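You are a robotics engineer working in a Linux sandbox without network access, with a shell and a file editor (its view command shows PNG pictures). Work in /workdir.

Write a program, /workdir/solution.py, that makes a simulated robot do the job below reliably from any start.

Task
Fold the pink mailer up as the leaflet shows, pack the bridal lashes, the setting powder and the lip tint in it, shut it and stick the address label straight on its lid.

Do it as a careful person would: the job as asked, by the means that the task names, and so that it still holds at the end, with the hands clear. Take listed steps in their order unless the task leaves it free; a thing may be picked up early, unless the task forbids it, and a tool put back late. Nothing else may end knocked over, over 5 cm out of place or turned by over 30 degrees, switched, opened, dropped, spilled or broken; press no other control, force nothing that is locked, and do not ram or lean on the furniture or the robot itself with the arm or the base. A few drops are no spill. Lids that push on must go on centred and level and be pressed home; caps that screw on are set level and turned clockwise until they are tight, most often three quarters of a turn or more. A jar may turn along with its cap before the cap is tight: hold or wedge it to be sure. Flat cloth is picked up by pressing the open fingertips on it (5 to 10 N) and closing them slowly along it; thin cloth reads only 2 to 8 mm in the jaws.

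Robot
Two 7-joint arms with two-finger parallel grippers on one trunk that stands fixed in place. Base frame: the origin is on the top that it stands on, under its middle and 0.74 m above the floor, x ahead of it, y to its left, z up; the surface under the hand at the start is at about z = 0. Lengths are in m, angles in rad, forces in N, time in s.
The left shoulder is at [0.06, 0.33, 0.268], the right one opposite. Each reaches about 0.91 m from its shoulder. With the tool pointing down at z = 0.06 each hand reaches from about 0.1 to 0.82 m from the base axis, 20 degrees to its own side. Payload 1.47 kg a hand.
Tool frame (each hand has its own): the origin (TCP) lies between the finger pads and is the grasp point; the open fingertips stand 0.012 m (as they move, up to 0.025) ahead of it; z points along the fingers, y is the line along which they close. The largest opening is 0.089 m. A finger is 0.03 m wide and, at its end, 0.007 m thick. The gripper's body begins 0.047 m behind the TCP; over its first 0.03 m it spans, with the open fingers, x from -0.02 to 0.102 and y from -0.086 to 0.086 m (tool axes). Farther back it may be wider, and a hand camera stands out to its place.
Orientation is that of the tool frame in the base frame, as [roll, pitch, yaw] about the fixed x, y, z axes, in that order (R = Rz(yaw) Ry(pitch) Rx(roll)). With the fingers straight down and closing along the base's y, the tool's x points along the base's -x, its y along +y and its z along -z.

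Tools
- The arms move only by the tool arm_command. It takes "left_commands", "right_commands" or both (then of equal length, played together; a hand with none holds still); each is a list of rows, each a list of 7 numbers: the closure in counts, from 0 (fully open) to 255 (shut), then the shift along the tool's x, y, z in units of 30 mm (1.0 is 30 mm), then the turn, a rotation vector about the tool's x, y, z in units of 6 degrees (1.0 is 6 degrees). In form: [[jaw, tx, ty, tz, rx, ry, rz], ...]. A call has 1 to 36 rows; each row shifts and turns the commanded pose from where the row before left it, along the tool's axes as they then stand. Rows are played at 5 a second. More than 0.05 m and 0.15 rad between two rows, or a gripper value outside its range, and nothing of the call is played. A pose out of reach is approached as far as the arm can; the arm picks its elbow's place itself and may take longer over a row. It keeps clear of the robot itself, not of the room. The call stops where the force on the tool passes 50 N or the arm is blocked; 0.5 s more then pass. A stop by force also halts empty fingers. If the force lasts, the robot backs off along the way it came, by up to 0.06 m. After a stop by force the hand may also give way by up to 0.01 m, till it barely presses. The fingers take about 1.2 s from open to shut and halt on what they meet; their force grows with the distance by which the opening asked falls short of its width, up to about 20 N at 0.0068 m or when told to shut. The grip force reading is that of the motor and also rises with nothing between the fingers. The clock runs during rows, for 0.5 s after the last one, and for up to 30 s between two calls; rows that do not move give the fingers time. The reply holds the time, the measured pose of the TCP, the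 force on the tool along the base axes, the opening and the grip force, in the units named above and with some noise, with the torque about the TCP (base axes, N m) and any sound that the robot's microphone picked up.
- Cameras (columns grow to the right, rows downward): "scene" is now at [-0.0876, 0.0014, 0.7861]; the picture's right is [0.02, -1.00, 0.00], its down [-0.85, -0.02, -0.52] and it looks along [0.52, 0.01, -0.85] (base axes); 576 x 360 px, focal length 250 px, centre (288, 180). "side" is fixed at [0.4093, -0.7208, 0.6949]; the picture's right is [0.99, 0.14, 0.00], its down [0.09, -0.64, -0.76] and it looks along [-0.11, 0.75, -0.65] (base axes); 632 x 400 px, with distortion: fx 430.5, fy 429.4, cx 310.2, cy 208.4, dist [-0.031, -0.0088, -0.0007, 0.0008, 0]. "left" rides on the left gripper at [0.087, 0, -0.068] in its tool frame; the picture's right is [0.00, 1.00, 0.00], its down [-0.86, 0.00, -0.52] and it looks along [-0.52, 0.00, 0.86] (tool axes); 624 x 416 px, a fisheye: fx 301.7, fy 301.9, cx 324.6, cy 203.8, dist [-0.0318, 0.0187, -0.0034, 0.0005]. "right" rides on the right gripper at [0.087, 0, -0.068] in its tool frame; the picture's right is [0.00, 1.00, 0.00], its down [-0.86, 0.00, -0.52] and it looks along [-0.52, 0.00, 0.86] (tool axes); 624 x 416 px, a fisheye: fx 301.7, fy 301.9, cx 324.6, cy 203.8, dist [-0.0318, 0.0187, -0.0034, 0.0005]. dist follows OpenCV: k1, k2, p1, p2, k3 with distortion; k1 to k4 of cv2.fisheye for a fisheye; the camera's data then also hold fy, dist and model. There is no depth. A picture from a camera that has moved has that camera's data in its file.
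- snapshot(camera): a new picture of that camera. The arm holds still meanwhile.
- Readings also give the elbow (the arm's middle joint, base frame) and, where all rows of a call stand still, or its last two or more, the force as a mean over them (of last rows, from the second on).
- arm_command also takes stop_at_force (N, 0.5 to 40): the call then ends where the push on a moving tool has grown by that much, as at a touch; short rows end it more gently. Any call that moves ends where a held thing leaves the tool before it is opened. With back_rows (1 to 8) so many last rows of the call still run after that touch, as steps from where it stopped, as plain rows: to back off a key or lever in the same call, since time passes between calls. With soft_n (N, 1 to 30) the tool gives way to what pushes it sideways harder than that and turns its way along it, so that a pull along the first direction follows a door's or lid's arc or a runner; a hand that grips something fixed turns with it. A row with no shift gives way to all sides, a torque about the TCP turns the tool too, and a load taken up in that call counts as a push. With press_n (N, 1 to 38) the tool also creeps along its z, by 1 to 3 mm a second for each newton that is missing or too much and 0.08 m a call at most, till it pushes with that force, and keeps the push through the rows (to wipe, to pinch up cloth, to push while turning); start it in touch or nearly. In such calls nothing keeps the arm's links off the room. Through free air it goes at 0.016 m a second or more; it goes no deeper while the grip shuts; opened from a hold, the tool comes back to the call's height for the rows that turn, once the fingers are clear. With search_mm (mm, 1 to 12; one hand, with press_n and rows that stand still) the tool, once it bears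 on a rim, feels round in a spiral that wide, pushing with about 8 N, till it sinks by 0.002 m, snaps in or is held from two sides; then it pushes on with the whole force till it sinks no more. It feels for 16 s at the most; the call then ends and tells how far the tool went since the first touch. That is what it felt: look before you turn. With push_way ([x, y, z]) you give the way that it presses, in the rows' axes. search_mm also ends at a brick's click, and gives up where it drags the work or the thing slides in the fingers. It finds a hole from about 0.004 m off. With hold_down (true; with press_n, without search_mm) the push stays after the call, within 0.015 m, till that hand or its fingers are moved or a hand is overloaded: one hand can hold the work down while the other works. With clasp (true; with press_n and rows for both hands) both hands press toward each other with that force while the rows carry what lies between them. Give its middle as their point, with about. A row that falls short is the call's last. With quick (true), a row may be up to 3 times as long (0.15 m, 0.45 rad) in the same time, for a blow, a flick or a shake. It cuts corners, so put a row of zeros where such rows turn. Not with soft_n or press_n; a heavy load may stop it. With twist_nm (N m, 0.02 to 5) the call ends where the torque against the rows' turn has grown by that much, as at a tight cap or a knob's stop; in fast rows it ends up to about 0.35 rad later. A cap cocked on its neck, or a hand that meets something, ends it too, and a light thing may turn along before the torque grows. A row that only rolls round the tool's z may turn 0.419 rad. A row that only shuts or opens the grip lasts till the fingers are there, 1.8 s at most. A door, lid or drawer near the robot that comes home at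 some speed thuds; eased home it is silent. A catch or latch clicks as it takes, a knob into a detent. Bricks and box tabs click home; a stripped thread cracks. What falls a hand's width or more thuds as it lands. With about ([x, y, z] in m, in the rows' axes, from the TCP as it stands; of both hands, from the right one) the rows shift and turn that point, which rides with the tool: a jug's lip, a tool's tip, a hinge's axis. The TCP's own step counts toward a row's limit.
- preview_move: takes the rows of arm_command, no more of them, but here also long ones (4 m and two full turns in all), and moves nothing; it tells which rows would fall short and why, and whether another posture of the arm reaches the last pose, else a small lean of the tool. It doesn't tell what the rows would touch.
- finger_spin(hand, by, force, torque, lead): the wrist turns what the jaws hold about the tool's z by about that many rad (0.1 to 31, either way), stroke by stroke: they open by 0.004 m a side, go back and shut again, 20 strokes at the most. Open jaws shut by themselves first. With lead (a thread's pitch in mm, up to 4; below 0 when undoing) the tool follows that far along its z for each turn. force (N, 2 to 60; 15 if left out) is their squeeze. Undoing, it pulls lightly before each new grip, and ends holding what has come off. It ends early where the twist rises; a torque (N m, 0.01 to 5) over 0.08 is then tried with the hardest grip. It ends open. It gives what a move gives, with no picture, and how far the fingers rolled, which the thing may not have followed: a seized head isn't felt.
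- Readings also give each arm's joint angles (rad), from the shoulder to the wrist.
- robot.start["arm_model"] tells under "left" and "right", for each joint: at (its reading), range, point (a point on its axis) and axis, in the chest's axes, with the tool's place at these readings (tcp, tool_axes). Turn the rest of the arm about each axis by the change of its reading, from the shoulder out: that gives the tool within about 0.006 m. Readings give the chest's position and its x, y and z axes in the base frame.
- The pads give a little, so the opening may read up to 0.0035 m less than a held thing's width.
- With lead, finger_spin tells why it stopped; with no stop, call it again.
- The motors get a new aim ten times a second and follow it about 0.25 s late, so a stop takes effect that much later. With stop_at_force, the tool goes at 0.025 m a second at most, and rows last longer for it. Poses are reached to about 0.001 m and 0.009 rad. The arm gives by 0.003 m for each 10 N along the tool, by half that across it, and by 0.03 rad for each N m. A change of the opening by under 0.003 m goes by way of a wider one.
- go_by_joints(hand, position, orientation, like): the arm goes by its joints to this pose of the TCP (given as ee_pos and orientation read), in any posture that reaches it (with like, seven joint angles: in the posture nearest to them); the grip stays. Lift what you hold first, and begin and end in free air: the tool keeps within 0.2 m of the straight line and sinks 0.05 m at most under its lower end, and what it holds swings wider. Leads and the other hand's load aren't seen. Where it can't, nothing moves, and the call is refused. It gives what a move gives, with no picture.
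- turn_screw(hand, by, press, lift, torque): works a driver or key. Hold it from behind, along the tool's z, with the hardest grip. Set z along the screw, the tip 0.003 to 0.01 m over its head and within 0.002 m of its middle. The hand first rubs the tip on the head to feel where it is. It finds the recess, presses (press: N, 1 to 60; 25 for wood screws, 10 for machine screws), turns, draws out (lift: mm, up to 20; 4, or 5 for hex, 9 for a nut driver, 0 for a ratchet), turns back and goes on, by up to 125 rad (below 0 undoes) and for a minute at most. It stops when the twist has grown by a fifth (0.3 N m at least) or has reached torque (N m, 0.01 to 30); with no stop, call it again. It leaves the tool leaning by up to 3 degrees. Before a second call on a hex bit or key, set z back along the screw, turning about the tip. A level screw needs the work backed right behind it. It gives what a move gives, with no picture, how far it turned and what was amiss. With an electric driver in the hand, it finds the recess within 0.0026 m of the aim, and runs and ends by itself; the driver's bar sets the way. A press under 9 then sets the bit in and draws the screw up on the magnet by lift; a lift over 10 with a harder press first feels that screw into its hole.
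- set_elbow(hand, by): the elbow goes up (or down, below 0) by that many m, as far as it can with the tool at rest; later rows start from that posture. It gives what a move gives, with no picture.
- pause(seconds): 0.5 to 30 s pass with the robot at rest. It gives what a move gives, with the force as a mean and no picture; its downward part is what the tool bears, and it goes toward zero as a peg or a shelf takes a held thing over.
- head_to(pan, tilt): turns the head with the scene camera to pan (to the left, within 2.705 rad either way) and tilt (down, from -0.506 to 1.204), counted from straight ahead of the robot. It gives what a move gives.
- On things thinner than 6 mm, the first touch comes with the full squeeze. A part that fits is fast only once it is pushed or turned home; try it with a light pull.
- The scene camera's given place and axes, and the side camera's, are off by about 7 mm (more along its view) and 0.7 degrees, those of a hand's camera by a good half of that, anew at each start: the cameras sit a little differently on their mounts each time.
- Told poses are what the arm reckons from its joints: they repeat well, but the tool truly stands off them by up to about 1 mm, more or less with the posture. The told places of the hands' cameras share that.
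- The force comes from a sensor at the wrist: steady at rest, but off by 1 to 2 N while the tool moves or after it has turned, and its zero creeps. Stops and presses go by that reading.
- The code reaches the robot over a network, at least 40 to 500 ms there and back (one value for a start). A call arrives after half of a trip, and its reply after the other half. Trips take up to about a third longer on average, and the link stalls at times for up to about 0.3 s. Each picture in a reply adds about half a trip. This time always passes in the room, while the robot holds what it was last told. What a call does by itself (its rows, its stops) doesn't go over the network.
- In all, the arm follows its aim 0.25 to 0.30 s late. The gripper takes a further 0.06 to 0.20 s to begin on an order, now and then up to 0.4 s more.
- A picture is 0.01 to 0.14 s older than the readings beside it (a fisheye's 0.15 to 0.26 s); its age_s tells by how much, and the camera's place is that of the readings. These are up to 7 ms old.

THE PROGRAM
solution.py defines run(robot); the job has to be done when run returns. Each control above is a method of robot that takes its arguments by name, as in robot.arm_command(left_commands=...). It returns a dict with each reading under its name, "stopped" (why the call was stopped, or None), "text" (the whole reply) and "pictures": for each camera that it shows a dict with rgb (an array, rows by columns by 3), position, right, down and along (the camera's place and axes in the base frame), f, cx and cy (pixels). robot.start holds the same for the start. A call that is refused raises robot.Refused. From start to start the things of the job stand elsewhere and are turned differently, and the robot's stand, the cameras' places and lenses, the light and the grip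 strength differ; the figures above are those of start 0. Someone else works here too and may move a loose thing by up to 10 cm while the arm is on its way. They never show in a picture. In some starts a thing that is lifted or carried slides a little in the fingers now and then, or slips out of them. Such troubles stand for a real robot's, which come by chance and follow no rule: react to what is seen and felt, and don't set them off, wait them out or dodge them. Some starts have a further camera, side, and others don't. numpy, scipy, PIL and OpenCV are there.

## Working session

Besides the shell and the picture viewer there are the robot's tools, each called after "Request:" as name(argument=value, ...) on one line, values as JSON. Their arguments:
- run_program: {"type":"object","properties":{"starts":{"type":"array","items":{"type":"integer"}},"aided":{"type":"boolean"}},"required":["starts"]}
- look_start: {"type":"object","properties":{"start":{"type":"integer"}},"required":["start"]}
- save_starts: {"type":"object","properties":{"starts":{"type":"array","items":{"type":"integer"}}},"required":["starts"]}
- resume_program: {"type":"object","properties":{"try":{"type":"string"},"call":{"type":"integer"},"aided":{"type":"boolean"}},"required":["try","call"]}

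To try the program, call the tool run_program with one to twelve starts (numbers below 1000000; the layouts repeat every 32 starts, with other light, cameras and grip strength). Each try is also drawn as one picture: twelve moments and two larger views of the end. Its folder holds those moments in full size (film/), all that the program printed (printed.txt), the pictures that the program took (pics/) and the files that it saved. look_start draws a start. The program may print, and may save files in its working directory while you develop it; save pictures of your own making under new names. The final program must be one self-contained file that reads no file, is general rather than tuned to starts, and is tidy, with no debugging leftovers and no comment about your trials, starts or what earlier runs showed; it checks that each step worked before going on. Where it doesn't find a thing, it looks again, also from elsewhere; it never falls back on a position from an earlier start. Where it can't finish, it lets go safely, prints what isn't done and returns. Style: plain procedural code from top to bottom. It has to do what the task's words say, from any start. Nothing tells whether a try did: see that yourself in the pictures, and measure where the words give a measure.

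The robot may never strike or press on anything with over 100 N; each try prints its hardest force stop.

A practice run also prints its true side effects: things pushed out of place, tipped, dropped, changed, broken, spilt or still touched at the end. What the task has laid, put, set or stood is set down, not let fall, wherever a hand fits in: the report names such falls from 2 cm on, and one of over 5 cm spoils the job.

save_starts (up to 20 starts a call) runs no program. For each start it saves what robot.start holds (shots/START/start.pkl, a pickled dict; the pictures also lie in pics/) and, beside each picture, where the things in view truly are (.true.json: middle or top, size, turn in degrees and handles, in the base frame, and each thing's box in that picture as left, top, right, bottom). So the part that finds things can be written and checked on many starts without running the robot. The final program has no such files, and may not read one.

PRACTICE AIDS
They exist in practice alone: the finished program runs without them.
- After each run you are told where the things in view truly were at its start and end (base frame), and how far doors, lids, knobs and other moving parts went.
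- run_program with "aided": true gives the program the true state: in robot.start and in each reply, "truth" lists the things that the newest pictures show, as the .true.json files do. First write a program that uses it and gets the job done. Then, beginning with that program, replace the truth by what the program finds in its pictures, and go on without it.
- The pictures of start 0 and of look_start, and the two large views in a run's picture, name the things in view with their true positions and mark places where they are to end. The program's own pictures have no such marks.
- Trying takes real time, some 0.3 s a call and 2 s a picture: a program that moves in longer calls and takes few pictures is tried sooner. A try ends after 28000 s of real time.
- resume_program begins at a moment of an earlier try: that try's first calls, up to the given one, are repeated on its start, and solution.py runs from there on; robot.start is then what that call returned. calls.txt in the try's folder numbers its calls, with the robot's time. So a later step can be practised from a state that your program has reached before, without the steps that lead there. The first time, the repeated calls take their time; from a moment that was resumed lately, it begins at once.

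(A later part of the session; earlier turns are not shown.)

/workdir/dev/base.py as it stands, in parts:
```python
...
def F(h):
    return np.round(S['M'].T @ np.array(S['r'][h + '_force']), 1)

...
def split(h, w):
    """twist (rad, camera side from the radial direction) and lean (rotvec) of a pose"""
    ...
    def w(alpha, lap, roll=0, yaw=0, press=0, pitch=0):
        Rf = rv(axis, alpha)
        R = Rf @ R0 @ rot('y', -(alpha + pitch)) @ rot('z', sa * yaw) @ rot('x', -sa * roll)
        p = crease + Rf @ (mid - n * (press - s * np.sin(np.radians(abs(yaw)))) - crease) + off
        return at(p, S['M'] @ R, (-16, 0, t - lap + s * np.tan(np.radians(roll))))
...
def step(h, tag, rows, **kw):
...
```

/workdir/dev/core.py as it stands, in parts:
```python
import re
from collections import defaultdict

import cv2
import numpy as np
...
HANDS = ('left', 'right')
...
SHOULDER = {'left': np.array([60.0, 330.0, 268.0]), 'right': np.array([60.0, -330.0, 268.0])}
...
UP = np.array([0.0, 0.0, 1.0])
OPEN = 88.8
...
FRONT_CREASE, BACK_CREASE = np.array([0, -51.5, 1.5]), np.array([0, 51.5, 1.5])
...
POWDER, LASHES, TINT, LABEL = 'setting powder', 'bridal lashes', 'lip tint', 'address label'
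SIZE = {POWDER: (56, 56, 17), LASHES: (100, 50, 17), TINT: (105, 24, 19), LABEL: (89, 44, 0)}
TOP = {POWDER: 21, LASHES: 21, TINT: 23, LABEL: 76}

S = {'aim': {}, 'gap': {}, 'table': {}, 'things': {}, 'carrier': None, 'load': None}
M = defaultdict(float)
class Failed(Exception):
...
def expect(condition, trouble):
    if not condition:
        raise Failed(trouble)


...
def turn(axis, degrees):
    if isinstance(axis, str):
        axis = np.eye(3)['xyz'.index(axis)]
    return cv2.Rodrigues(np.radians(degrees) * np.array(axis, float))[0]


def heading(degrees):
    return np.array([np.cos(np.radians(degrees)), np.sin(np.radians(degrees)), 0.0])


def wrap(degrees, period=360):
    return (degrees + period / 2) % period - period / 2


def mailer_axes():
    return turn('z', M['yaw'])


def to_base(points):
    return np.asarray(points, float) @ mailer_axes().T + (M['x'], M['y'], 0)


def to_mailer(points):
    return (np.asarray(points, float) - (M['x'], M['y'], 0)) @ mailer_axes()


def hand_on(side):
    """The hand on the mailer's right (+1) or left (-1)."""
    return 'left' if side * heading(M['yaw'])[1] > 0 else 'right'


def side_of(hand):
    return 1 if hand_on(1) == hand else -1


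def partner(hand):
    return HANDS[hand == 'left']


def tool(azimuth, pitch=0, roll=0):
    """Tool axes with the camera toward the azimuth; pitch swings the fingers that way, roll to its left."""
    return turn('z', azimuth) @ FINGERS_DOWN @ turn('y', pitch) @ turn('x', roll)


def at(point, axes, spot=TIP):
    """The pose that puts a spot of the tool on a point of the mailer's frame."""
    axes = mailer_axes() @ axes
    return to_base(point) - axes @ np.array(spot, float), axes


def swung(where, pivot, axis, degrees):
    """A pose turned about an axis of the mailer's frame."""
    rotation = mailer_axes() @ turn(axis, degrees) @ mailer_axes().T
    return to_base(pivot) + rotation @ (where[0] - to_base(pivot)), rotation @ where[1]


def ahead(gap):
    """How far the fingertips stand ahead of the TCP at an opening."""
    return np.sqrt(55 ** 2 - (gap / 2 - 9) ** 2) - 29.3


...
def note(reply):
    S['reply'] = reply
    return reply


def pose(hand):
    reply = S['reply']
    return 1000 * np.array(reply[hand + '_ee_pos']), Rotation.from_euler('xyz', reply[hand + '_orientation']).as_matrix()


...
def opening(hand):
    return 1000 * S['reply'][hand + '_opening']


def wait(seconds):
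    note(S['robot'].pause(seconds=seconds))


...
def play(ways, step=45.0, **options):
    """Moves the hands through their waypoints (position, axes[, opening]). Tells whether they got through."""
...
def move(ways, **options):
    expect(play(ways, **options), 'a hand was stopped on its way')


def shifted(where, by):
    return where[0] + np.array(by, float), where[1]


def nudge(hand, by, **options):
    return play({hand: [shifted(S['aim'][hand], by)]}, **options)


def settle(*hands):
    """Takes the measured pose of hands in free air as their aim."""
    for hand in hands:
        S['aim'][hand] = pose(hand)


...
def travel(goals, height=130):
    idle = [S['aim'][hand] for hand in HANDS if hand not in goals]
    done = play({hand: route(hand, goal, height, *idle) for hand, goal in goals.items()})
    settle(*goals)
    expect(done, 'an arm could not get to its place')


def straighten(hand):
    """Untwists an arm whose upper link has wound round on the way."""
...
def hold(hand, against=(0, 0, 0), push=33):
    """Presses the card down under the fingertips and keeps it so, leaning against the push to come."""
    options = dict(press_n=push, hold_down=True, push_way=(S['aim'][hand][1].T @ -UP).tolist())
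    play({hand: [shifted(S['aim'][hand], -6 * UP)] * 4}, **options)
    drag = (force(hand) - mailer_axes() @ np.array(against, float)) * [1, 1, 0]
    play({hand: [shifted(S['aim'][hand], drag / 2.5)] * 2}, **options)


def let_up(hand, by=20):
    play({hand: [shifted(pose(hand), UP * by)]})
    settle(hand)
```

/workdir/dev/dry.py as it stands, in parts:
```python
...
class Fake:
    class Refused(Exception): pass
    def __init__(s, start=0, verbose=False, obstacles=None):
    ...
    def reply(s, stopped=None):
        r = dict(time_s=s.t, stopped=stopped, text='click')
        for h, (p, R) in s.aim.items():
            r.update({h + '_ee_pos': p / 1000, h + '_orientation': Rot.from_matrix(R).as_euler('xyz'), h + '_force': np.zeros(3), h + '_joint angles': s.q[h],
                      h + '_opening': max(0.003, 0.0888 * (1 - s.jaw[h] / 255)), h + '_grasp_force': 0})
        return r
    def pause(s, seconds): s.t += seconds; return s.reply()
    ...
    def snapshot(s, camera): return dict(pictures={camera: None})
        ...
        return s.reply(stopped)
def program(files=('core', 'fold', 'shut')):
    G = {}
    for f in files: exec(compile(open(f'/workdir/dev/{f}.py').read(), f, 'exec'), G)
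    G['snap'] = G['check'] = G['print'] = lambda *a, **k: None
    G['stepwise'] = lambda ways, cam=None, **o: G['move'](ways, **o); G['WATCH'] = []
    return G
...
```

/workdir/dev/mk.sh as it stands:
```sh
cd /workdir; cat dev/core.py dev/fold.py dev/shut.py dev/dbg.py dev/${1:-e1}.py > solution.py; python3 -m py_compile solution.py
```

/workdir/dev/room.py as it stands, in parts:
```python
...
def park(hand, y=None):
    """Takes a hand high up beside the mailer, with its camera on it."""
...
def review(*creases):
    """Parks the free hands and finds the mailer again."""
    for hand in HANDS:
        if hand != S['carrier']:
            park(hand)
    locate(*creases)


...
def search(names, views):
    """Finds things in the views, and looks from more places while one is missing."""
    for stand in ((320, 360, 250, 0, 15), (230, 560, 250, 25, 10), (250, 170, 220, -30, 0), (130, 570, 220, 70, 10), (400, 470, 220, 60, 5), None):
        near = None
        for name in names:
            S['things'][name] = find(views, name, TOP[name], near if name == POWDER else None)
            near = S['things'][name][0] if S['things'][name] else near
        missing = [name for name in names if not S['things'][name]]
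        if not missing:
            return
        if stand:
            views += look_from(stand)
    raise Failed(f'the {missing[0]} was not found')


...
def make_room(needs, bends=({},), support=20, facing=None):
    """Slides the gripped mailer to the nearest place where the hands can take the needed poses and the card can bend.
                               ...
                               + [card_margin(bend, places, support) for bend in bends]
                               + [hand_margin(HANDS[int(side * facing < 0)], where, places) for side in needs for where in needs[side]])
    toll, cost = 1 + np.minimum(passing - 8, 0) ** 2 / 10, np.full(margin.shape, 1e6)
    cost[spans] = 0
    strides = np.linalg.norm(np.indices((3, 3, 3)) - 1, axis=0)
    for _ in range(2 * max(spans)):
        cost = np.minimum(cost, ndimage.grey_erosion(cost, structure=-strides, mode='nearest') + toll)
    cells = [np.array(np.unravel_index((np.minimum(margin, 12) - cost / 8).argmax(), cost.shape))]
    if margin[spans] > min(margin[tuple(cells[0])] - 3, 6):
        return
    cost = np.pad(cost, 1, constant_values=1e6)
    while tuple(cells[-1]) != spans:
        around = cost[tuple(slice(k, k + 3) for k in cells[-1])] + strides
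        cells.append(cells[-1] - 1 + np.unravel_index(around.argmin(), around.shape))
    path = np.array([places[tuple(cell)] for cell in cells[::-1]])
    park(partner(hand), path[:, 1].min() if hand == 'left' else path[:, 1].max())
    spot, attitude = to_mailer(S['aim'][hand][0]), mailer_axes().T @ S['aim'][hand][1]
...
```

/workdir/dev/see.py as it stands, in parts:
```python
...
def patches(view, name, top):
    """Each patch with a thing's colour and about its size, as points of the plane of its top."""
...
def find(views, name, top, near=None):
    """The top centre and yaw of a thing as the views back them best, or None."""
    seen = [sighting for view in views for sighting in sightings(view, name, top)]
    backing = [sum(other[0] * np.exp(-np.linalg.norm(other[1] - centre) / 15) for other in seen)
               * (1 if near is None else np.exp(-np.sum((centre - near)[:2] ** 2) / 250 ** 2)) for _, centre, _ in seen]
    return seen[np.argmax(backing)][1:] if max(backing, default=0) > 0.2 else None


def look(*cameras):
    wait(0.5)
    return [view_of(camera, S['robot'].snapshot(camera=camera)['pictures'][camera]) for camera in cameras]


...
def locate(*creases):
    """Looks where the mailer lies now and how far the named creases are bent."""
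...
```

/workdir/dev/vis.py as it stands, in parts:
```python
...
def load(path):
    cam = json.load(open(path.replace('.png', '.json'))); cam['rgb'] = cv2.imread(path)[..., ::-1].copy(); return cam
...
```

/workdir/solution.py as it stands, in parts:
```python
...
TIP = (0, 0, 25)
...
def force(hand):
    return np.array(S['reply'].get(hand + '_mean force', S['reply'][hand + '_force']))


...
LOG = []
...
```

```bash
cd /workdir && cat > dev/fold.py <<'E'


# ---------------------------------------------------------------- holding the mailer

def outward(side, pitch=0, lean=0):
    """Tool axes with the camera toward a side; the hand leans toward the mailer's front."""
    return tool(90 - 90 * side, pitch, lean * side)


def check_grip():
    expect(1.5 < opening(S['carrier']) < 10, 'the card is not in the fingers')


def let_go(hand, gap=40, back=45):
    grip = S['aim'][hand]
    move({hand: [(*grip, gap), shifted(grip, -back * grip[1][:, 2])]})
    settle(hand)


def release():
    hand, S['carrier'] = S['carrier'], None
    if hand:
        let_go(hand, 24 if S['packed'] else 40)


def grip_front(side, offset=0, pitch=-20):
    """Makes the hand on that side the carrier: it pinches the front wall."""
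    hand = hand_on(side)
    if S['carrier'] != hand:
        release()
        review('front')
        grip = at(FRONT_CREASE + (offset * side, 0, 38), outward(side, pitch))
        travel({hand: (*shifted(grip, -50 * grip[1][:, 2]), 24 if S['packed'] else 66)})
        S['carrier'] = hand
        move({hand: [grip, (*grip, 0)]})
        check_grip()
        M['front'] = 90


# ---------------------------------------------------------------- folding

def raise_flap(worker, crease, length, angles, lean):
    """Works the two fingers under the edge of a flat flap, one after the other, and folds it over till it sets."""
    out, side, gap, rise = np.sign(crease[1]), side_of(worker), 44, 8
    half, level = gap / 2 + 2.3, np.zeros(3)

    def behind(angle, lap, inset=0, pitch=0, roll=0, yaw=0):
        axes = tool(-90, out * pitch) @ turn('z', out * side * yaw) @ turn('x', side * roll)
        edge = (0, out * (length - inset + half * np.sin(np.radians(abs(yaw)))), -1.5)
        spot = (16 * out, 0, ahead(gap) - lap + half * np.tan(np.radians(roll)))
        return at(crease + turn('x', out * angle) @ edge + level, axes, spot)

    beside = behind(0, 0, -5, yaw=3)
    travel({worker: (*shifted(beside, 5 * UP), gap)})
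    nudge(worker, -11 * UP, step=2, stop_at_force=5)
    level[2] = pose(worker)[0][2] - beside[0][2] + 0.4
    expect(abs(level[2]) < 3, 'the fingers did not meet the table beside the flap')
    move({worker: [behind(0, 0, -1, yaw=3)]})
    roll, lifted = np.degrees(np.arcsin(rise / 2 / half)), np.degrees(rise / length)
    way = [behind(0, 0, yaw=3)] * 4 + [behind(0, 0, roll=roll * k, yaw=3) for k in (0.5, 1)]
    way += [behind(0, 0, roll=roll, yaw=yaw) for yaw in (0, -3, -3)]
    way += [behind(lifted * (1 + k), rise, roll=roll * (1 - k), yaw=-3) for k in (0.5, 1)]
    way += [behind(angle, rise) for angle in np.linspace(2 * lifted, 35, 7)[1:]]
    move({worker: way}, press_n=7, push_way=[float(out), 0, 0])
    way = [behind(a, 8 + (a - 35) / 6, pitch=lean * (a - 35) / 62) for a in (45, 60, 75, 90)]
    way += [behind(a, 0, 17, lean) for a in angles]
    move({worker: way})
    wait(7)
    move({worker: way[-2::-1]})
    let_up(partner(worker))
    settle(worker)


def raise_front(side):
    review('front')
    travel({hand_on(side): (*at((55 * side, 22, 6), tool(-90)), 0)})
    hold(hand_on(side), (0, 3, 0))
    raise_flap(hand_on(-side), FRONT_CREASE - (45 * side, 0, 0), 68.8, (105, 120, 132, 142), 25)
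    M['front'] = 80
    review('front')
    expect(M['front'] > 70, 'the front wall does not stand')


def lever_back(side):
    """Creases the back wall by swinging the base up by its front wall."""
    lifter, holder = hand_on(side), hand_on(-side)

    def on_back():
        return at((-55 * side, 90, 7), outward(-side, 0, -5))

    def raised(*angles):
        return [swung(swung(S['aim'][lifter], FRONT_CREASE, 'x', 0.67 * angle), BACK_CREASE, 'x', -angle) for angle in angles]

    grip_front(side, 55, -5)
    make_room({side: raised(34, 68), -side: [on_back()]}, support=-15)
    up, down, home = raised(11, 22, 33, 44, 55, 68), raised(58, 46, 34), raised(22, 10, 0)
    travel({holder: (*on_back(), 0)})
    hold(holder, push=27)
    move({lifter: up})
    wait(2)
    move({lifter: down})
    let_up(holder, 100)
    move({lifter: home})
    M['back'] = 27
    check_grip()
    review('back')
    expect(M['back'] > 18, 'the back wall is not creased')


def push_back(side):
    """Pushes the lid up by its wing, then presses the creased back wall far over, so that it springs back to upright."""
    holder, worker = hand_on(-side), hand_on(side)

    def on_base():
        return at((-70 * side, -28, 5), tool(-90, -17), (16, 0, 25))

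    def behind(x, radius, angle, lean, lap=0, above=0):
        axes = tool(90, -lean, side * np.interp(x, (0, 120), (0, 8)))
        return at(BACK_CREASE + (x * side, 0, above) + turn('x', angle) @ (0, radius, -1.5), axes, (-16, 0, 25 - lap))

    def pushing():
        rest = min(M['back'], 68)
        way = [behind(122, 170, rest - 2 - rest ** 2 / 600, 8, 30)]
        way += [behind(122, 149, angle, np.interp(angle, (45, 60, 75, 90), (8, 10, 14, 22)), lap)
                for angle, lap in zip(np.linspace(rest + 5, 90, 5), (30, 24, 20, 18, 18))]
        way += [behind(*p) for p in ((100, 122, 98, 22), (60, 115, 100, 22), (-10, 90, 100, 22))]
        return way + [behind(-55, *p) for p in ((69, 103, 22, 0, 13), (69, 116, 22, 0, 11), (69, 130, 24, 0, 7), (60, 143, 26), (58, 152, 27))]

    grip_front(side, 55, -5)
    make_room({side: pushing()[::2], -side: [on_base()]}, [{'back': angle} for angle in (M['back'], 120, 148)], 38)
    move({worker: [swung(S['aim'][worker], FRONT_CREASE, 'x', 18)]})
    travel({holder: (*on_base(), 0)})
    hold(holder, (0, -3, 0), 30)
    release()
    travel({worker: (*pushing()[0], 0)})
    move({worker: pushing()[1:]})
    let_up(holder, 12)
    move({holder: [shifted(S['aim'][holder], mailer_axes() @ by) for by in ((0, -15, 30), (-110 * side, -25, 50))]})
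    nudge(worker, mailer_axes() @ (0, 1, -15), step=5)
    wait(8)
    move({worker: [behind(-55, 56, a, 26) for a in (152, 135, 115, 95, 65)] + [behind(-10, 90, 35, 24), behind(20, 140, 28, 15)]})
    settle(worker)
    M.update({'front': 80, 'back': 86, 'lid': -25, ('back ear', 1): -27, ('back ear', -1): -27})
    review('front', 'back', 'lid', 'tuck')
    expect(M['back'] > 79, 'the back wall does not stand')


def behind_ear(side, wall, angle, reach=37, clear=0):
    """The pose that pushes the ear of the back (+1) or front (-1) wall to an angle. A wall that is still loose gives way."""
    sine, cosine = heading(angle)[1::-1]
    give = np.interp(angle, (0, 90, 170), (0, 0.6, 2)) * (wall > 0 and M['outer', -side] < 45)
    off = 1.5 + (5 if wall > 0 else 8) * abs(cosine) + clear
    point = (side * (90 + reach * cosine + off * max(0, sine)), wall * (51.5 - reach * sine + off * cosine + give),
             np.interp(angle, (30, 150), (28 if wall > 0 else 22, 17)))
    lean = np.interp(angle, (30, 150), (0, 25 if wall > 0 else -10))
    return at(point, outward(side, np.interp(angle, (10, 70, 150), (-40 if wall > 0 else -25, -25, -15)), lean), (-16, 0, 25))


def ear_way(side, wall):
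    start = ((-40, 64, 22), (-40, 33, 22), (-25, 35, 5)) if wall > 0 else ((0, 58, 20), (0, 37, 20))
    way = [behind_ear(side, wall, *p) for p in start] + [behind_ear(side, wall, a) for a in (0, 30, 60, 90, 120, 145, 160, 170)]
    return [shifted(way[1], 40 * side * heading(M['yaw'])) if wall > 0 else way[0]] + way[1:]


def fold_ears(side):
    worker = hand_on(side)
    make_room({side: ear_way(side, 1)[::2] + ear_way(side, -1)[::3]})
    travel({worker: (*ear_way(side, 1)[0], 0)})
    for wall, name in ((1, 'back ear'), (-1, 'front ear')):
        move({worker: ear_way(side, wall)})
        wait(4)
        move({worker: [behind_ear(side, wall, a) for a in (150, 120, 90, 60)] + [behind_ear(side, wall, 30, 70)]})
        M[name, side] = 90


def right_back_wall(side):
    """Pushes the back wall upright again by the lid's edge, since folding its ear leans it out."""
    def pushing():
        return [at((45 * side, y, z), tool(-90, 5), (16, 0, 25)) for y, z in ((225, 125), (200, 140), (170, 165), (120, 188), (70, 195))]

    make_room({side: pushing()})
    way = pushing()
    travel({hand_on(side): (*way[0], 0)})
    move({hand_on(side): way})
    move({hand_on(side): way[:1:-1] + [shifted(way[1], 35 * UP)]})


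def roll_side(side):
    """Tilts the mailer to get under a side flap, raises it and rolls it over the ears till its tab is at the slot."""
    holder, worker = hand_on(-side), hand_on(side)
    loose = M['outer', -side] < 45
    far = 236.4 if loose else 94.8
    tilt = np.degrees(np.arcsin(65 / (far + 93.3)))

    def tilted(share, lean):
        return swung(swung(grip, FRONT_CREASE, 'x', lean * loose), (-far * side, 0, 1.5), 'y', -side * tilt * share)

    def under(share, angle, clear=0):
        x, z, _ = (far + 93.3) * heading(tilt * share) + 143 * heading(angle)
        return at((side * (x - far + clear), -5, z), tool(-90, 0, -20 * side), (0, 13 * side, -10))

    def over(x, z, gap, lean):
        return (*at((side * x, -3, z), tool(-90, 0, -lean * side), (0, gap / 2 * side, ahead(gap))), gap)

    def wedge(z, span, gap=15):
        return over(94.8 - span, z, gap, -np.degrees((gap - span) / (71 - z)))

    make_room({side: [under(1, tilt - 4, 25), under(0, 55), over(55, 19, 40, 0), wedge(24, 5)]})
    grip = S['aim'][holder]
    travel({worker: (*shifted(under(1, tilt - 4, 25), 70 * UP), 0)})
    move({holder: [tilted(0, 10), tilted(1, 10)]})
    check_grip()
    move({worker: [under(1, tilt - 4, 25), under(1, tilt - 4, 5)]})
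    steps = ((1, tilt + 4, 10), (1, 30, 10), (0.67, 37, 10), (0.33, 45, 10), (0, 55, 10), (0, 65, 5), (0, 76, 0), (0, 88, 0))
    move({worker: [under(share, angle) for share, angle, _ in steps], holder: [tilted(share, lean) for share, _, lean in steps]})
    check_grip()
    move({worker: [over(*p) for p in ((90, 108, 15, 20), (78, 104, 30, 20), (66, 96, 40, 20), (59, 84, 40, 20), (58, 70, 40, 20),
                                      (57, 55, 40, 15), (56, 42, 40, 8), (55, 32, 40, 0), (55, 19, 40, 0))]
          + [wedge(*p) for p in ((19, 32, 32), (20, 24, 25), (22, 18, 20), (24, 12), (24, 12), (24, 12))]})
    move({worker: [wedge(*p) for p in ((26, 10), (27, 8), (27, 6), (24, 5), (18, 6), (17, 10), (18, 14))]}, step=1)
    let_go(worker, 30, 72)
    M.update({(name, side): 90 for name in ('outer', 'top', 'inner')})


def press_tab(side):
    worker = hand_on(side)
    move({worker: [(*at((88 * side, -5, 92), tool(-90)), 0), at((88 * side, -5, 77), tool(-90))]})
    move({worker: [S['aim'][worker]] * 8}, press_n=14)
    let_up(worker)


def make_side(side):
    grip_front(-side)
    fold_ears(side)
    if M['outer', -side] < 45:
        right_back_wall(side)
    S['clicked'] = False
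    roll_side(side)
    press_tab(side)
    review('back', 'lid')
    expect(S['clicked'], 'the side wall did not click home')
E
cat > dev/shut.py <<'E'


# ---------------------------------------------------------------- packing

def wrist_distance(hand, where):
    return np.linalg.norm(where[0] - 247 * where[1][:, 2] - SHOULDER[hand])


def sight(name):
    """Looks at a thing from close by with the nearer hand. Tells that hand, and the thing's top centre and yaw."""
    for swing in (0, 40, -40):
        centre = S['things'][name][0]
        hand = HANDS[int(centre[1] < 0)]
        out = (centre - SHOULDER[hand]) * [1, 1, 0]
        radial = np.clip(np.degrees(np.arctan2(out[1], out[0])), *((-45, 100) if hand == 'left' else (-100, 45)))
        stand = SHOULDER[hand] * [1, 1, 0] + max(np.linalg.norm(out), 200) * heading(radial) + 190 * UP
        park(partner(hand), stand[1])
        travel({hand: (stand, tool(radial + swing, 8), OPEN)})
        straighten(hand)
        found = find(look(hand), name, TOP[name], centre)
        if found:
            S['things'][name] = found
            return hand, *found
    search([name], look('scene'))
    return HANDS[int(S['things'][name][0][1] < 0)], *S['things'][name]


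def grip_for(hand, name, top, yaw):
    """The most upright grip across an item that the arm can reach: its pitch and pose."""
    out = top - SHOULDER[hand]
    radial = np.degrees(np.arctan2(out[1], out[0]))
    length, width, height = SIZE[name]
    for pitch in sorted(range(-36, 37, 3), key=abs):
        for quarter in (0, 90) if length == width else (0,):
            axes = tool(radial + wrap(yaw + quarter - radial, 180), pitch)
            lift = 3 + 16 * np.sin(np.radians(abs(pitch))) - height
            grip = top + lift * UP - ahead(width) * axes[:, 2], axes
            if wrist_distance(hand, grip) > 228:
                return pitch, grip
    raise Failed(f'the {name} is out of reach')


def set_down(hand, where, width):
    travel({hand: shifted(where, 8 * UP)})
    expect(opening(hand) > width - 6, 'it slipped out of the fingers')
    move({hand: [shifted(where, -0.5 * UP)]}, step=3)
    S['load'] = None
    move({hand: [(*S['aim'][hand], width + 8), shifted(S['aim'][hand], 90 * UP)]})


def pack(name):
    """Lays an item in the middle of the mailer, on top of those already in it."""
    length, width, height = SIZE[name]
    level = 3 + height + sum(SIZE[other][2] for other in S['packed'])
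    release()
    review('lid')
    hand, top, yaw = sight(name)
    pitch, grip = grip_for(hand, name, top, yaw)
    travel({hand: (*shifted(grip, 35 * UP), width + 24)}, 100)
    move({hand: [grip, (*grip, 0)]})
    expect(abs(opening(hand) - width) < 6, 'the fingers missed it')
    S['load'] = hand, grip, width
    axes = tool(-90, pitch) if length == width else outward(side_of(hand), pitch)
    set_down(hand, at((0, 4, level), axes, grip[1].T @ (top - grip[0])), width)
    move({hand: [(*shifted(S['aim'][hand], 30 * UP), OPEN)]})
    found = find(look(hand), name, level)
    expect(found and (abs(to_mailer(found[0])[:2]) < (60, 40)).all(), 'it is not seen in the mailer')
    S['packed'].append(name)


# ---------------------------------------------------------------- shutting

def lid_hinge():
    return BACK_CREASE + turn('x', M['back']) @ (0, 68.9, 0)


def fold_wing(side):
    """Sweeps a wing of the open lid round with one finger and pinches it flat against the lid till it sets."""
    worker = hand_on(side)

    def finger(out, forward, gap):
        slope = M['back'] + M['lid']
        point = lid_hinge() + turn('x', slope - 90) @ (side * (82 + out), -forward, 52)
        return (*at(point, turn('x', slope - 82) @ outward(side, -45), (-16, side * gap / 2, ahead(gap))), gap)

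    grip_front(-side)
    make_room({side: [finger(95, -30, 56), finger(15, 52, 56), finger(-34, 5, 0)]})
    travel({worker: finger(95, -30, 56)})
    way = [finger(*p) for p in ((49, -30, 56), (49, -6, 56), (42, 25, 56), (29, 45, 56), (15, 52, 56), (0, 52, 60), (-15, 46, 60),
                                (-26, 37, 52), (-32, 29, 40), (-34, 20, 25), (-34, 9, 8), (-34, 5, 0))]
    move({worker: way})
    wait(7)
    pinched = opening(worker)
    move({worker: way[-3:3:-1] + [finger(60, 52, 56)]})
    settle(worker)
    expect(6 < pinched < 12, 'the wing was not caught')
    M['wing', side] = 100
    review('lid')


def bend_tuck(side):
    """Pinches the tuck flap and pushes the lid back under it till its crease sets."""
    worker = hand_on(side)

    def pinch(slope, upright):
        attitude = turn('x', upright - 90)
        return at(lid_hinge() + turn('x', slope) @ (20 * side, 99.7, 0) + attitude @ (0, 0, 30), attitude @ outward(side, -15))

    grip_front(-side)
    make_room({side: [pinch(M['back'] + M['lid'], 85), pinch(35, 107), pinch(12, 129)]}, [{'lid': 12 - M['back'], 'tuck': 115}])
    way = [pinch(*p) for p in np.linspace((M['back'] + M['lid'], 85), (12, 129), 6)]
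    travel({worker: (*shifted(way[0], mailer_axes() @ (0, 18, 50)), 80)})
    move({worker: [shifted(way[0], mailer_axes() @ (0, 18, 0)), (*way[0], 0)]})
    expect(opening(worker) > 1.5, 'the tuck flap was not caught')
    move({worker: way[1:]})
    wait(7)
    move({worker: [pinch(30, 124), pinch(48, 119)]})
    let_go(worker, 50, 50)
    nudge(worker, mailer_axes() @ (110 * side, 0, 20))
    M['tuck'] = 65
    review('lid', 'tuck')
    expect(M['tuck'] > 50, 'the tuck flap is not bent')


def close_lid(side):
    """While one hand holds a side wall down, the other lays the lid over, steers the tuck flap in and presses it home."""
    holder, worker = hand_on(-side), hand_on(side)

    def on_wall():
        return at((-89 * side, 8, 78), outward(-side, -19), (-16, 0, ahead(50)))

    def tip_at(y, z, lean=0):
        return at((0, y, z), outward(side, -8, lean), (16, 0, 25))

    def on_lid(angle, above=3):
        return tip_at(*((0, 55, 70.4) + turn('x', angle) @ (0, 84, -above))[1:])

    grip_front(side)
    needs, labeller = {side: [tip_at(160, 112), tip_at(-74, 130, 12)], -side: [on_wall()]}, side_of(nearer_hand(LABEL))
    needs[labeller] += [over_lid(labeller, 45), over_lid(labeller, 22)]
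    make_room(needs, support=50)
    travel({holder: (*on_wall(), 50)})
    hold(holder, push=22)
    release()
    travel({worker: (*tip_at(160, 112), 0)})
    move({worker: [tip_at(125, 130), tip_at(95, 147), on_lid(90, 7), on_lid(110, 6), on_lid(130, 5), on_lid(150), on_lid(174)]})
    wait(8)
    move({worker: [on_lid(150), on_lid(130, 8), tip_at(-50, 150, 12), tip_at(-74, 130, 12)]})
    move({worker: [tip_at(y, z, 12) for y, z in ((-64, 110), (-55, 104), (-45, 101), (-41, 98), (-41, 86), (-41, 74))]}, step=8)
    move({worker: [tip_at(-62, 85, 10), tip_at(-52, 135), tip_at(-10, 135)]})
    move({worker: [tip_at(-12, 110), tip_at(-24, 92), tip_at(-33, 78), tip_at(-37, 72), tip_at(-39, 69)]}, step=12)
    wait(3)
    let_up(worker, 60)
    let_up(holder)
    M.update({'back': 90, 'lid': 90, 'tuck': 90, ('wing', 1): 90, ('wing', -1): 90})
    review('lid')
    expect(M['lid'] > 84, 'the lid does not stay shut')


# ---------------------------------------------------------------- labelling

def label_grip(end, centre, yaw, droop=0):
    """The pose of a level hand on one end of a label's free edge; droop swings the other end down."""
    axes = tool(yaw + 90 - 90 * end, 0, 90 * end) @ turn('z', -droop * end)
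    return centre + 29.5 * end * heading(yaw) - axes @ (-15, 0, 33), axes


def over_lid(end, height):
    return label_grip(end, to_base((0, 4, 72 + height)), M['yaw'], 10)


def take_label():
    """Peels the label off its feeder from one end."""
    hand, centre, yaw = sight(LABEL)
    grip = label_grip(side_of(hand), centre, yaw)
    travel({hand: (*shifted(grip, 35 * heading(yaw - 90)), 20)}, 200)
    move({hand: [grip, (*grip, 0)]})
    peeling = ((0.5, 4), (1, 8), (2, 12), (3, 16), (5, 20), (40, 20))
    move({hand: [label_grip(side_of(hand), centre + rise * UP, yaw, droop) for rise, droop in peeling]}, step=5)
    return hand


def label_line(view, end, height):
    """How far the label over the lid is off the lid's middle line, and by how many degrees it is turned."""
    points = max((to_mailer(points) for points in patches(view, LABEL, height)), default=np.zeros((0, 3)),
                 key=lambda points: (abs(points[:, :2]) < 45).all(1).sum())
    expect(len(points) > 2000, 'the label is not seen over the lid')
    along = end * points[:, 0] - (end * points[:, 0]).min()
    slope, offset = np.polyfit(*points[(along > 9) & (along < 52), :2].T, 1)
    return offset, np.degrees(np.arctan(slope))


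def stick_label():
    review()
    holder = take_label()
    presser, end = partner(holder), side_of(holder)

    def on_label(x, z):
        return at((x * end, 4, z), outward(-end), (0, 0, ahead(20)))

    travel({holder: over_lid(end, 45)}, 200)
    travel({presser: (*on_label(-35, 160), OPEN)})
    offset, skew = label_line(*look(presser), end, 100)
    held = shifted(swung(over_lid(end, 22), (0, offset, 0), 'z', -skew), mailer_axes() @ (0, np.clip(4 - offset, -10, 0), 0))
    move({holder: [shifted(held, 23 * UP), held]}, step=6)
    move({presser: [(*on_label(-48, 80), 20)]})
    move({presser: [on_label(-48, 72)]}, step=2, press_n=6, hold_down=True)
    held = shifted(held, 4 * UP)
    move({holder: [(*held, 8), shifted(held, mailer_axes() @ (25 * end, 0, 0))]}, step=5)
    nudge(holder, mailer_axes() @ (80 * end, -20, 40))
    let_up(presser, 25)
    for x in (-25, 0, 28):
        move({presser: [on_label(x, 97), on_label(x, 78)]})
        move({presser: [on_label(x, 69)] * 2}, step=3)
        move({presser: [on_label(x, 97)]})
    travel({presser: (*on_label(-35, 160), OPEN)})
    offset, skew = label_line(*look(presser), end, 72)
    print('label', offset, skew)
E
cat > dev/main.py <<'E'


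# ---------------------------------------------------------------- the job

def withdraw():
    """Puts back what a hand carries, lets go of the mailer and takes both hands up and aside."""
    load, S['load'], S['carrier'] = S['load'], None, None
    settle(*HANDS)
    if load and opening(load[0]) > 10:
        set_down(*load)
    for hand in HANDS:
        where = S['aim'][hand]
        if where[0][2] < 240:
            play({hand: [(*where, max(opening(hand), 24)), shifted(where, 20 * UP - 30 * where[1][:, 2])]})
    for hand in HANDS:
        park(hand)


def attempt(aim, step, *arguments):
    """Runs a step, up to three times. Tells whether it worked."""
    for _ in range(3):
        try:
            step(*arguments)
            return True
        except (Failed, S['robot'].Refused) as trouble:
            print(f'Trying to {aim}: {trouble}.')
        with suppress(Failed, S['robot'].Refused):
            withdraw()
    return False


def plan():
    first = side_of(nearer_hand(TINT))
    return [('raise the front wall', raise_front, 1),
            ('crease the back wall', lever_back, -1),
            ('raise the back wall', push_back, -1),
            ('lock one side', make_side, first),
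            ('lock the other side', make_side, -first),
            *[(f'pack the {name}', pack, name) for name in (POWDER, LASHES, TINT)],
            ('fold one wing', fold_wing, -1),
            ('fold the other wing', fold_wing, 1),
            ('bend the tuck flap', bend_tuck, 1),
            ('shut the lid', close_lid, -1),
            ('stick the label on', stick_label)]


def run(robot):
    S['robot'] = robot
    note(robot.start)
    settle(*HANDS)
    S['gap'] = {hand: opening(hand) for hand in HANDS}
    if not attempt('find the things', survey):
        print('Nothing is done.')
        return
    steps = plan()
    while steps and attempt(*steps[0]):
        steps.pop(0)
    if steps:
        print('Not done: ' + ', '.join(step[0] for step in steps) + '.')
    else:
        attempt('clear the hands', withdraw)
        print('The mailer is folded, packed, shut and labelled.')
E
python3 - <<'E'
s=open('/workdir/dev/core.py').read()
s=s.replace("from collections import defaultdict\n","from collections import defaultdict\nfrom contextlib import suppress\n")
s=s.replace("'load': None}","'load': None, 'packed': [], 'clicked': False, 'reviewed': None}")
s=s.replace("""    S['reply'] = reply
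""","""    S['reply'] = reply
    S['clicked'] |= 'click' in reply.get('text', '')
""")
s=s.replace('''def tool(azimuth''','''def nearer_hand(name):
    return HANDS[int(S['things'][name][0][1] < 0)]


def tool(azimuth''')
open('/workdir/dev/core.py','w').write(s)
s=open('/workdir/dev/shut.py').read()
s=s.replace("""        centre = S['things'][name][0]
        hand = HANDS[int(centre[1] < 0)]
""","""        hand, centre = nearer_hand(name), S['things'][name][0]
""").replace("return HANDS[int(S['things'][name][0][1] < 0)], *S","return nearer_hand(name), *S")
s=s.replace("        park(partner(hand), stand[1])\n","        park(partner(hand), (min if hand == 'left' else max)(stand[1], M['y']))\n")
open('/workdir/dev/shut.py','w').write(s)
s=open('/workdir/dev/room.py').read()
s=s.replace("""    locate(*creases)
""","""    if S['reviewed'] is not S['reply']:
        locate(*creases)
        S['reviewed'] = S['reply']
""")
s=s.replace("""        near = None
        for name in names:
            S['things'][name] = find(views, name, TOP[name], near if name == POWDER else None)
            near = S['things'][name][0] if S['things'][name] else near
        missing = [name for name in names if not S['things'][name]]
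""","""        missing = []
        for name in names:
            found = find(views, name, TOP[name], S['things'][TINT][0] if name == POWDER and TINT in S['things'] else None)
            if found:
                S['things'][name] = found
            else:
                missing.append(name)
""")
open('/workdir/dev/room.py','w').write(s)
E
ls runs/078_*/ runs/078_*/pics | head -40; tail -5 runs/078_*/calls.txt | cut -c1-200; cat runs/078_*/printed.txt | head -30
```

```text
runs/078_start0/:
calls.txt
film
film.png
log.pkl
pics
printed.txt
solution.py

runs/078_start0/pics:
213_left.json
213_left.png
214_side.json
214_side.png
215_scene.json
215_scene.png
221_side.json
221_side.png
226_side.json
226_side.png
235_side.json
235_side.png
237_side.json
237_side.png
240_side.json
240_side.png
244_side.json
244_side.png
248_side.json
248_side.png
249_scene.json
249_scene.png
256_right.json
256_right.png
257_side.json
257_side.png
259_right.json
259_right.png
260_side.json
260_side.png
239 492.3 s snapshot
240 492.6 s snapshot
241 495.0 s arm_command
242 495.2 s snapshot
243 495.5 s snapshot
4.3
tuck t407 L(20,135,117)F(0.5,3.3,6.7) R(0,-53,40)F(-0,-1.9,0.8) bw=86 llw=103 l=-72 rlw=103 tf=115 d=0,0,0.0
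tuck t412 L(143,84,233)F(0.9,-0.4,-1.1) R(0,-52,40)F(0.8,1.2,0.9) bw=88 l=-39 d=0.2,1,0.0
set t433 L(101,7,64)F(2.7,3.2,21.4) R(16,-29,84)F(-0.3,0.2,2.4) llw=103 l=82 rlw=102 tf=67 d=-1,0.2,0.0
free t435 L(102,6,65)F(2.5,3.2,21.3) R(17,-74,132)F(0.7,0.3,0.9) llw=103 l=50 rlw=102 tf=67 d=-1,0.2,0.0
in t440 L(102,6,65)F(3.1,3,21.4) R(17,-11,137)F(0.2,0.8,0.3) bw=83 llw=103 l=71 rlw=102 tf=98 d=-1,0.2,0.0
shut t448 L(102,6,65)F(2.9,2.5,20.9) R(18,-40,131)F(0.5,0.4,0.4) llw=103 lwt=88 l=92 rlw=102 tf=88 d=-1,0.2,0.0
   ! stopped in row 1 (left hand): the held thing left the tool; the commanded pose is now the measured one
-0.8,0.7,0.6 0.3
{'name': 'address label', 'centre': [0.309, 0.029, 0.107], 'size': [0.089, 0.044, 0.0], 'yaw': 102.0, 'tilt': 18, 'foot_top_z': [0.094, 0.119]}
{'name': 'address label', 'centre': [0.308, 0.03, 0.084], 'size': [0.089, 0.044, 0.0], 'yaw': 102.0, 'tilt': 18, 'foot_top_z': [0.071, 0.097]}
laid t472 L(44,-3,97)F(0.2,-0.7,1.2) R(-35,4,135)F(-0.2,-0.1,0.5) llw=103 lwt=88 rlw=102 tf=88 d=0,-0,0.1
pressed t475 L(44,-4,97)F(-1.3,-1.9,-0.3) R(-34,3,72)F(-1.3,2.5,10.3) llw=103 lwt=88 l=92 rlw=102 tf=88 d=1,-0.2,0.1
0.3,-1.3,1.2 7.9 0.0 [92, 88, 91] | 0.2,-1,1.1 7.9 0.0 [92, 88, 91] | 0.1,-0.7,1.4 7.9 0.1 [92, 88, 91] | 0.3,-0.8,1.2 7.9 0.1 [92, 88, 91] | 0.3,-0.8,1.3 7.9 0.0 [92, 88, 91] | {'name': 'address label', 'centre': [0.306, 0.036, 0.07], 'size': [0.089, 0.044, 0.0], 'yaw': 104.0, 'tilt': 3, 'foot_top_z': [0.069, 0.072]}
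-3,-0.2,6.1 20.1 0.0 [92, 88, 91] | -2.7,-0.2,5.8 20.1 0.2 [92, 88, 91] | -2.6,0.1,6.1 20.1 0.5 [92, 88, 91] | {'name': 'address label', 'centre': [0.298, 0.092, 0.07], 'size': [0.089, 0.044, 0.0], 'yaw': 103.0, 'tilt': 3, 'foot_top_z': [0.069, 0.071]}
stuck t492 L(129,-23,141)F(0.3,-0.8,1.4) R(33,5,133)F(-0.3,0.2,0.2) llw=103 lwt=88 l=92 rlw=102 tf=88 d=57.7,-1,-0.9
end t495 L(129,-23,141)F(0.3,-0.6,1.4) R(-240,-21,261)F(-0.1,0,0.6) llw=103 lwt=88 l=92 rlw=102 tf=88 d=57.7,-1,-0.9
```

```bash
cd /workdir && cat > dev/dbg.py <<'E'

import sys, pickle, traceback, time, zlib, base64
np.set_printoptions(suppress=True, precision=1, linewidth=170)
T = {}; FRESH = set(); STATES = []; LOG = []; RESUME = None; STOP = None; SPY = ()
def log(*a, end='\n'):
    with open('log.txt', 'a') as f: f.write(' '.join(map(str, a)) + end)
def fm(v, d=1): return ','.join(f'{round(float(x), d) + 0:g}' for x in v)
def short(n): return ''.join(w[0] for w in n.split())
def where_from(k=4):
    f = sys._getframe(1); names = []
    while f:
        if f.f_code.co_name not in ('play', 'move', 'expect', 'call', 'nudge', 'traced'): names.append(f'{f.f_code.co_name}:{f.f_lineno}')
        f = f.f_back
    return ' '.join(names[:k])
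def take(r):
    for t in r.get('truth') or []:
        n = t['name'].replace('pink mailer ', ''); T[n] = t; FRESH.add(n)
class Proxy:
    def __init__(s, r): s.r = r; s.start = r.start; s.Refused = r.Refused
    def __getattr__(s, n):
        def call(**k):
            try: r = getattr(s.r, n)(**k)
            except s.Refused as e: log('  REFUSED', n, e, where_from()); raise
            if n != 'snapshot': FRESH.clear()
            take(r)
            odd = [l for l in r.get('text', '').split('\n') if any(w in l for w in ('out of reach', 'limit', 'blocked', 'heard', 'stopped in')) and 'stop_at_force' not in k]
            if odd: log(f"   ! t{r.get('time_s', 0):.0f}", ' | '.join(odd).replace('; the commanded pose is now the measured one', '')[:200], where_from(2))
            return r
        return call
def snap(*cams):
    for c in cams:
        if c in CAMS: S['robot'].snapshot(camera=c)
def tip(h, spot=TIP):
    p, R = pose(h); return to_mailer(p + R @ np.array(spot, float))
NAMES = {'front wall': 'front', 'back wall': 'back', 'lid': 'lid', 'tuck flap': 'tuck',
         **{f'{w} {a}': (b, s) for w, s in (('left', -1), ('right', 1)) for a, b in (('front ear', 'front ear'), ('back ear', 'back ear'), ('outer wall', 'outer'), ('wall top', 'top'), ('inner wall', 'inner'), ('lid wing', 'wing'))}}
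def state():
    s = ' '.join(f"{short(n)}={T[n]['now']:.0f}/{M[k]:.0f}" for n, k in NAMES.items() if n in FRESH and (abs(T[n]['now'] - M[k]) > 3.5 or isinstance(k, str) and abs(M[k]) > 3))
    if 'pink mailer' in FRESH:
        m = T['pink mailer']; s += f" d={fm(to_mailer(1000 * np.array(m['centre']))[:2])},{wrap(m['yaw'] - M['yaw']):.1f}" + (f" tilt={m['tilt']}" if m['tilt'] else '')
    return s
def check(tag='', hands=HANDS):
    log(f"  {tag} t{S['reply']['time_s']:.0f}", *[f"{h[0].upper()}({fm(tip(h), 0)})F({fm(force(h) @ mailer_axes(), 0)})o{opening(h):.1f}" for h in hands], state())
_locate, _expect, _attempt, _play, _run, _find, _bare, _plan, _survey = locate, expect, attempt, play, run, find, bareness, plan, survey
def bareness(v):
    S['bare'] = _bare(v); return S['bare']
def locate(*c):
    t = time.process_time(); before = dict(M)
    try: _locate(*c)
    finally:
        log(f"  loc t{S['reply']['time_s']:.0f} ({fm([M['x'], M['y'], M['yaw']], 0)})", state(), f"b{100 * S['bare']:.1f} {time.process_time() - t:.0f}s")
        LOG.append(dict(kind='loc', t=S['reply']['time_s'], before=before, after=dict(M), creases=c, truth={n: T[n] for n in FRESH}))
def find(views, name, top, near=None):
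    r = _find(views, name, top, near)
    log('  find', name[:6], r and (fm([*r[0][:2], r[1]], 0), name in T and fm([*(r[0] - 1000 * np.array(T[name]['centre']))[:2], wrap(r[1] - T[name]['yaw'], 90), T[name]['tilt']])))
    return r
def expect(c, trouble):
    if not c: log('  FAIL', trouble, where_from()); snap('scene', 'side'); check('at fail')
    _expect(c, trouble)
def attempt(aim, *a):
    if STOP and aim.startswith(STOP): snap('scene', 'side'); check('stop'); raise KeyboardInterrupt
    log(f"# {aim} t{S['reply']['time_s']:.1f}")
    STATES.append((aim, S['reply']['time_s'], zlib.compress(pickle.dumps(({k: (np.float16(np.minimum(v, 90)) if k == 'room' else v) for k, v in S.items() if k not in ('robot', 'reply', 'reviewed')}, dict(M))))))
    return _attempt(aim, *a)
def play(ways, step=45.0, **options):
    before = {h: (S['aim'][h], list(S['reply'][h + '_joint angles'])) for h in ways}
    ok = _play(ways, step, **options); at_ = where_from()
    for h, way in ways.items():
        LOG.append(dict(kind='play', hand=h, q0=before[h][1], q1=list(S['reply'][h + '_joint angles']), ok=ok, t=S['reply']['time_s'], F=force(h), at=at_, tip=tip(h), opening=opening(h),
                        path=[before[h][0]] + way))
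    if any(n + ':' in at_ for n in SPY): snap('side' if 'side' in CAMS else 'scene'); check(at_.split()[0])
    return ok
def survey():
    if not RESUME: return _survey()
    s, m = pickle.loads(zlib.decompress(base64.b64decode(RESUME[1]))); S.update(s); S['room'] = S['room'].astype(float); M.update(m)
def plan():
    if RESUME: yaw, M['yaw'] = M['yaw'], (90 if np.isfinite(S['edge']) else -90)
    steps = _plan()
    if RESUME: M['yaw'] = yaw
    while RESUME and not steps[0][0].startswith(RESUME[0]): steps.pop(0)
    return steps
def run(robot):
    global CAMS
    take(robot.start); CAMS = list(robot.start['pictures']) if not RESUME else RESUME[2]
    robot = Proxy(robot)
    if 'left_ee_pos' not in robot.start: robot.start = robot.pause(seconds=0.5)
    try: _run(robot)
    except KeyboardInterrupt: pass
    except Exception: log(traceback.format_exc()); raise
    finally: pickle.dump((LOG, STATES), open('log.pkl', 'wb'))
E
cat > dev/mk.py <<'E'
# usage: mk.py [final] [from=RUN_startS:aim] [stop=aim] [spy=f1,f2] [extra=file]
import sys,pickle,base64,glob,os,py_compile
os.chdir('/workdir'); o=dict((a.split('=',1)+[1])[:2] for a in sys.argv[1:])
s=''.join(open(f'dev/{f}.py').read() for f in ('core','see','room','fold','shut','main'))
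if 'final' not in o:
    s=s.replace("    if margin[spans] > min(","    log('  room', where_from(2).split()[1], fm(start, 0), fm([margin[spans]], 0), '->', fm(places[tuple(cells[0])], 0), fm([margin[tuple(cells[0])], cost[tuple(cells[0])]], 0))\n    if margin[spans] > min(")
    s+=open('dev/dbg.py').read()
    if 'stop' in o: s+=f"STOP = {o['stop']!r}\n"
    if 'spy' in o: s+=f"SPY = {o['spy'].split(',')!r}\n"
    if 'extra' in o: s+=open(o['extra']).read()
    if 'from' in o:
        run,aim=o['from'].split(':'); st=[x for x in pickle.load(open(f'runs/{run}/log.pkl','rb'))[1] if x[0].startswith(aim)][0]
        calls=[l.split() for l in open(f'runs/{run}/calls.txt') if l[0].isdigit()]
        print('resume',run,'call',[c[0] for c in calls if float(c[1])<=st[1]+0.06 and c[3]!='snapshot'][-1],st[:2],[' '.join(c) for c in calls if abs(float(c[1])-st[1])<1.5])
        cams=['scene','left','right']+['side']*bool(glob.glob(f"runs/*_{run.split('_')[1]}/pics/*side.png"))
        s+=f"RESUME = ({st[0]!r}, {base64.b64encode(st[2])!r}, {cams!r})\n"
open('solution.py','w').write(s); py_compile.compile('solution.py',doraise=True)
E
rm dev/mk.sh dev/e?.py dev/base.py
python3 - <<'E'
s=open('/workdir/dev/dry.py').read()
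s=s[:s.index('def program(')]
s=s.replace("max(0.003, 0.0888 * (1 - s.jaw[h] / 255))","max(s.width, 0.0888 * (1 - s.jaw[h] / 255))").replace("    class Refused","    width = 0.007\n    class Refused")
s+='''
import glob, zlib, time, os
from vis import load, truth
def program():
    G = {}
    for f in ('core', 'see', 'room', 'fold', 'shut', 'main'):
        s = open(f'/workdir/dev/{f}.py').read()
        s = s.replace("    if margin[spans] > min(", "    if told(locals()) or margin[spans] > min(")
        exec(compile(s, f, 'exec'), G)
    return G
def surveyed(G, layout):
    for d in sorted(glob.glob('/workdir/runs/*_start*/log.txt'))[::-1]:
        d = os.path.dirname(d)
        if int(d.split('start')[1]) % 32 == layout and os.path.exists(d + '/log.pkl'):
            st = pickle.load(open(d + '/log.pkl', 'rb'))[1]
            if len(st) > 1 and st[0][1] == 0:
                s, m = pickle.loads(zlib.decompress(st[1][2])); G['S'].update({k: s[k] for k in ('things', 'edge', 'table')}, room=s['room'].astype(float)); G['M'].update(m); return
    vs = [G['view_of'](f.split('_')[-1][:-4], load(f)) for f in sorted(glob.glob(f'/workdir/runs/079_start{layout}/pics/*.png'))[-9:]]
    G['find_blank'](vs[-1]); G['fit'](vs[:6] + vs[-1:], {'x': 30, 'y': 30, 'yaw': 10, **{(c, k): (4 if k < 3 else 2) * (1 + (c == 'scene')) for c in G['S']['table'] for k in range(6)}})
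    G['search'](list(G['SIZE'])[::-1], vs); G['map_room'](vs)
def dry(layout, verbose=None, upto=99):
    G = program(); S, MM = G['S'], G['M']; robot = Fake(layout, verbose); rooms = []
    def told(L):
        c = tuple(L['cells'][0]); f = sys._getframe(2); stay = L['margin'][L['spans']] > min(L['margin'][c] - 3, 6)
        rooms.append(f"{f.f_code.co_name[:6]}[{L['margin'][L['spans']]:.0f}" + ('' if stay else '>(%d,%d,%d)%d c%d' % (*L['places'][c], L['margin'][c], L['cost'][c])) + ']'); G['last'] = L
    def locate(*c):
        if 'tuck' in c and MM['tuck'] > 50 and MM['back'] > 80: MM['lid'] = -39
    def find(views, name, top, near=None):
        robot.width = G['SIZE'][name][1] / 1000 if near is not None else 0.007
        return S['things'][name] if near is not None else (G['to_base']((0, 0, top)), 0)
    plan = G['plan']
    G.update(told=told, locate=locate, find=find, look=lambda *c: [None], survey=lambda: surveyed(G, layout), label_line=lambda *a: (4, 0), plan=lambda: plan()[:upto],
             print=lambda *a: None if a[0][:5] in ('label', 'The m') else print(*a))
    G['run'](robot)
    print(layout, f'edge {S["edge"]:.0f} t{robot.t:.0f}', *rooms, '\\n    ', *robot.bad)
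    return G
if __name__ == '__main__':
    for layout in sys.argv[1:]: t = time.time(); dry(int(layout)); print('    cpu', round(time.time() - t))
'''
open('/workdir/dev/dry.py','w').write(s)
E
python3 dev/mk.py && python3 dev/dry.py 0 24
```

```text
Traceback (most recent call last):
  File "/workdir/dev/dry.py", line 107, in <module>
    for layout in sys.argv[1:]: t = time.time(); dry(int(layout)); print('    cpu', round(time.time() - t))
                                                 ~~~^^^^^^^^^^^^^
  File "/workdir/dev/dry.py", line 103, in dry
    G['run'](robot)
    ~~~~~~~~^^^^^^^
  File "main", line 52, in run
  File "main", line 23, in attempt
  File "/workdir/dev/dry.py", line 101, in <lambda>
    G.update(told=told, locate=locate, find=find, look=lambda *c: [None], survey=lambda: surveyed(G, layout), label_line=lambda *a: (4, 0), plan=lambda: plan()[:upto],
                                                                                         ~~~~~~~~^^^^^^^^^^^
  File "/workdir/dev/dry.py", line 89, in surveyed
    G['search'](list(G['SIZE'])[::-1], vs); G['map_room'](vs)
    ~~~~~~~~~~~^^^^^^^^^^^^^^^^^^^^^^^^^^^
  File "room", line 39, in search
  File "/workdir/dev/dry.py", line 99, in find
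    return S['things'][name] if near is not None else (G['to_base']((0, 0, top)), 0)
           ~~~~~~~~~~~^^^^^^
KeyError: 'setting powder'
```

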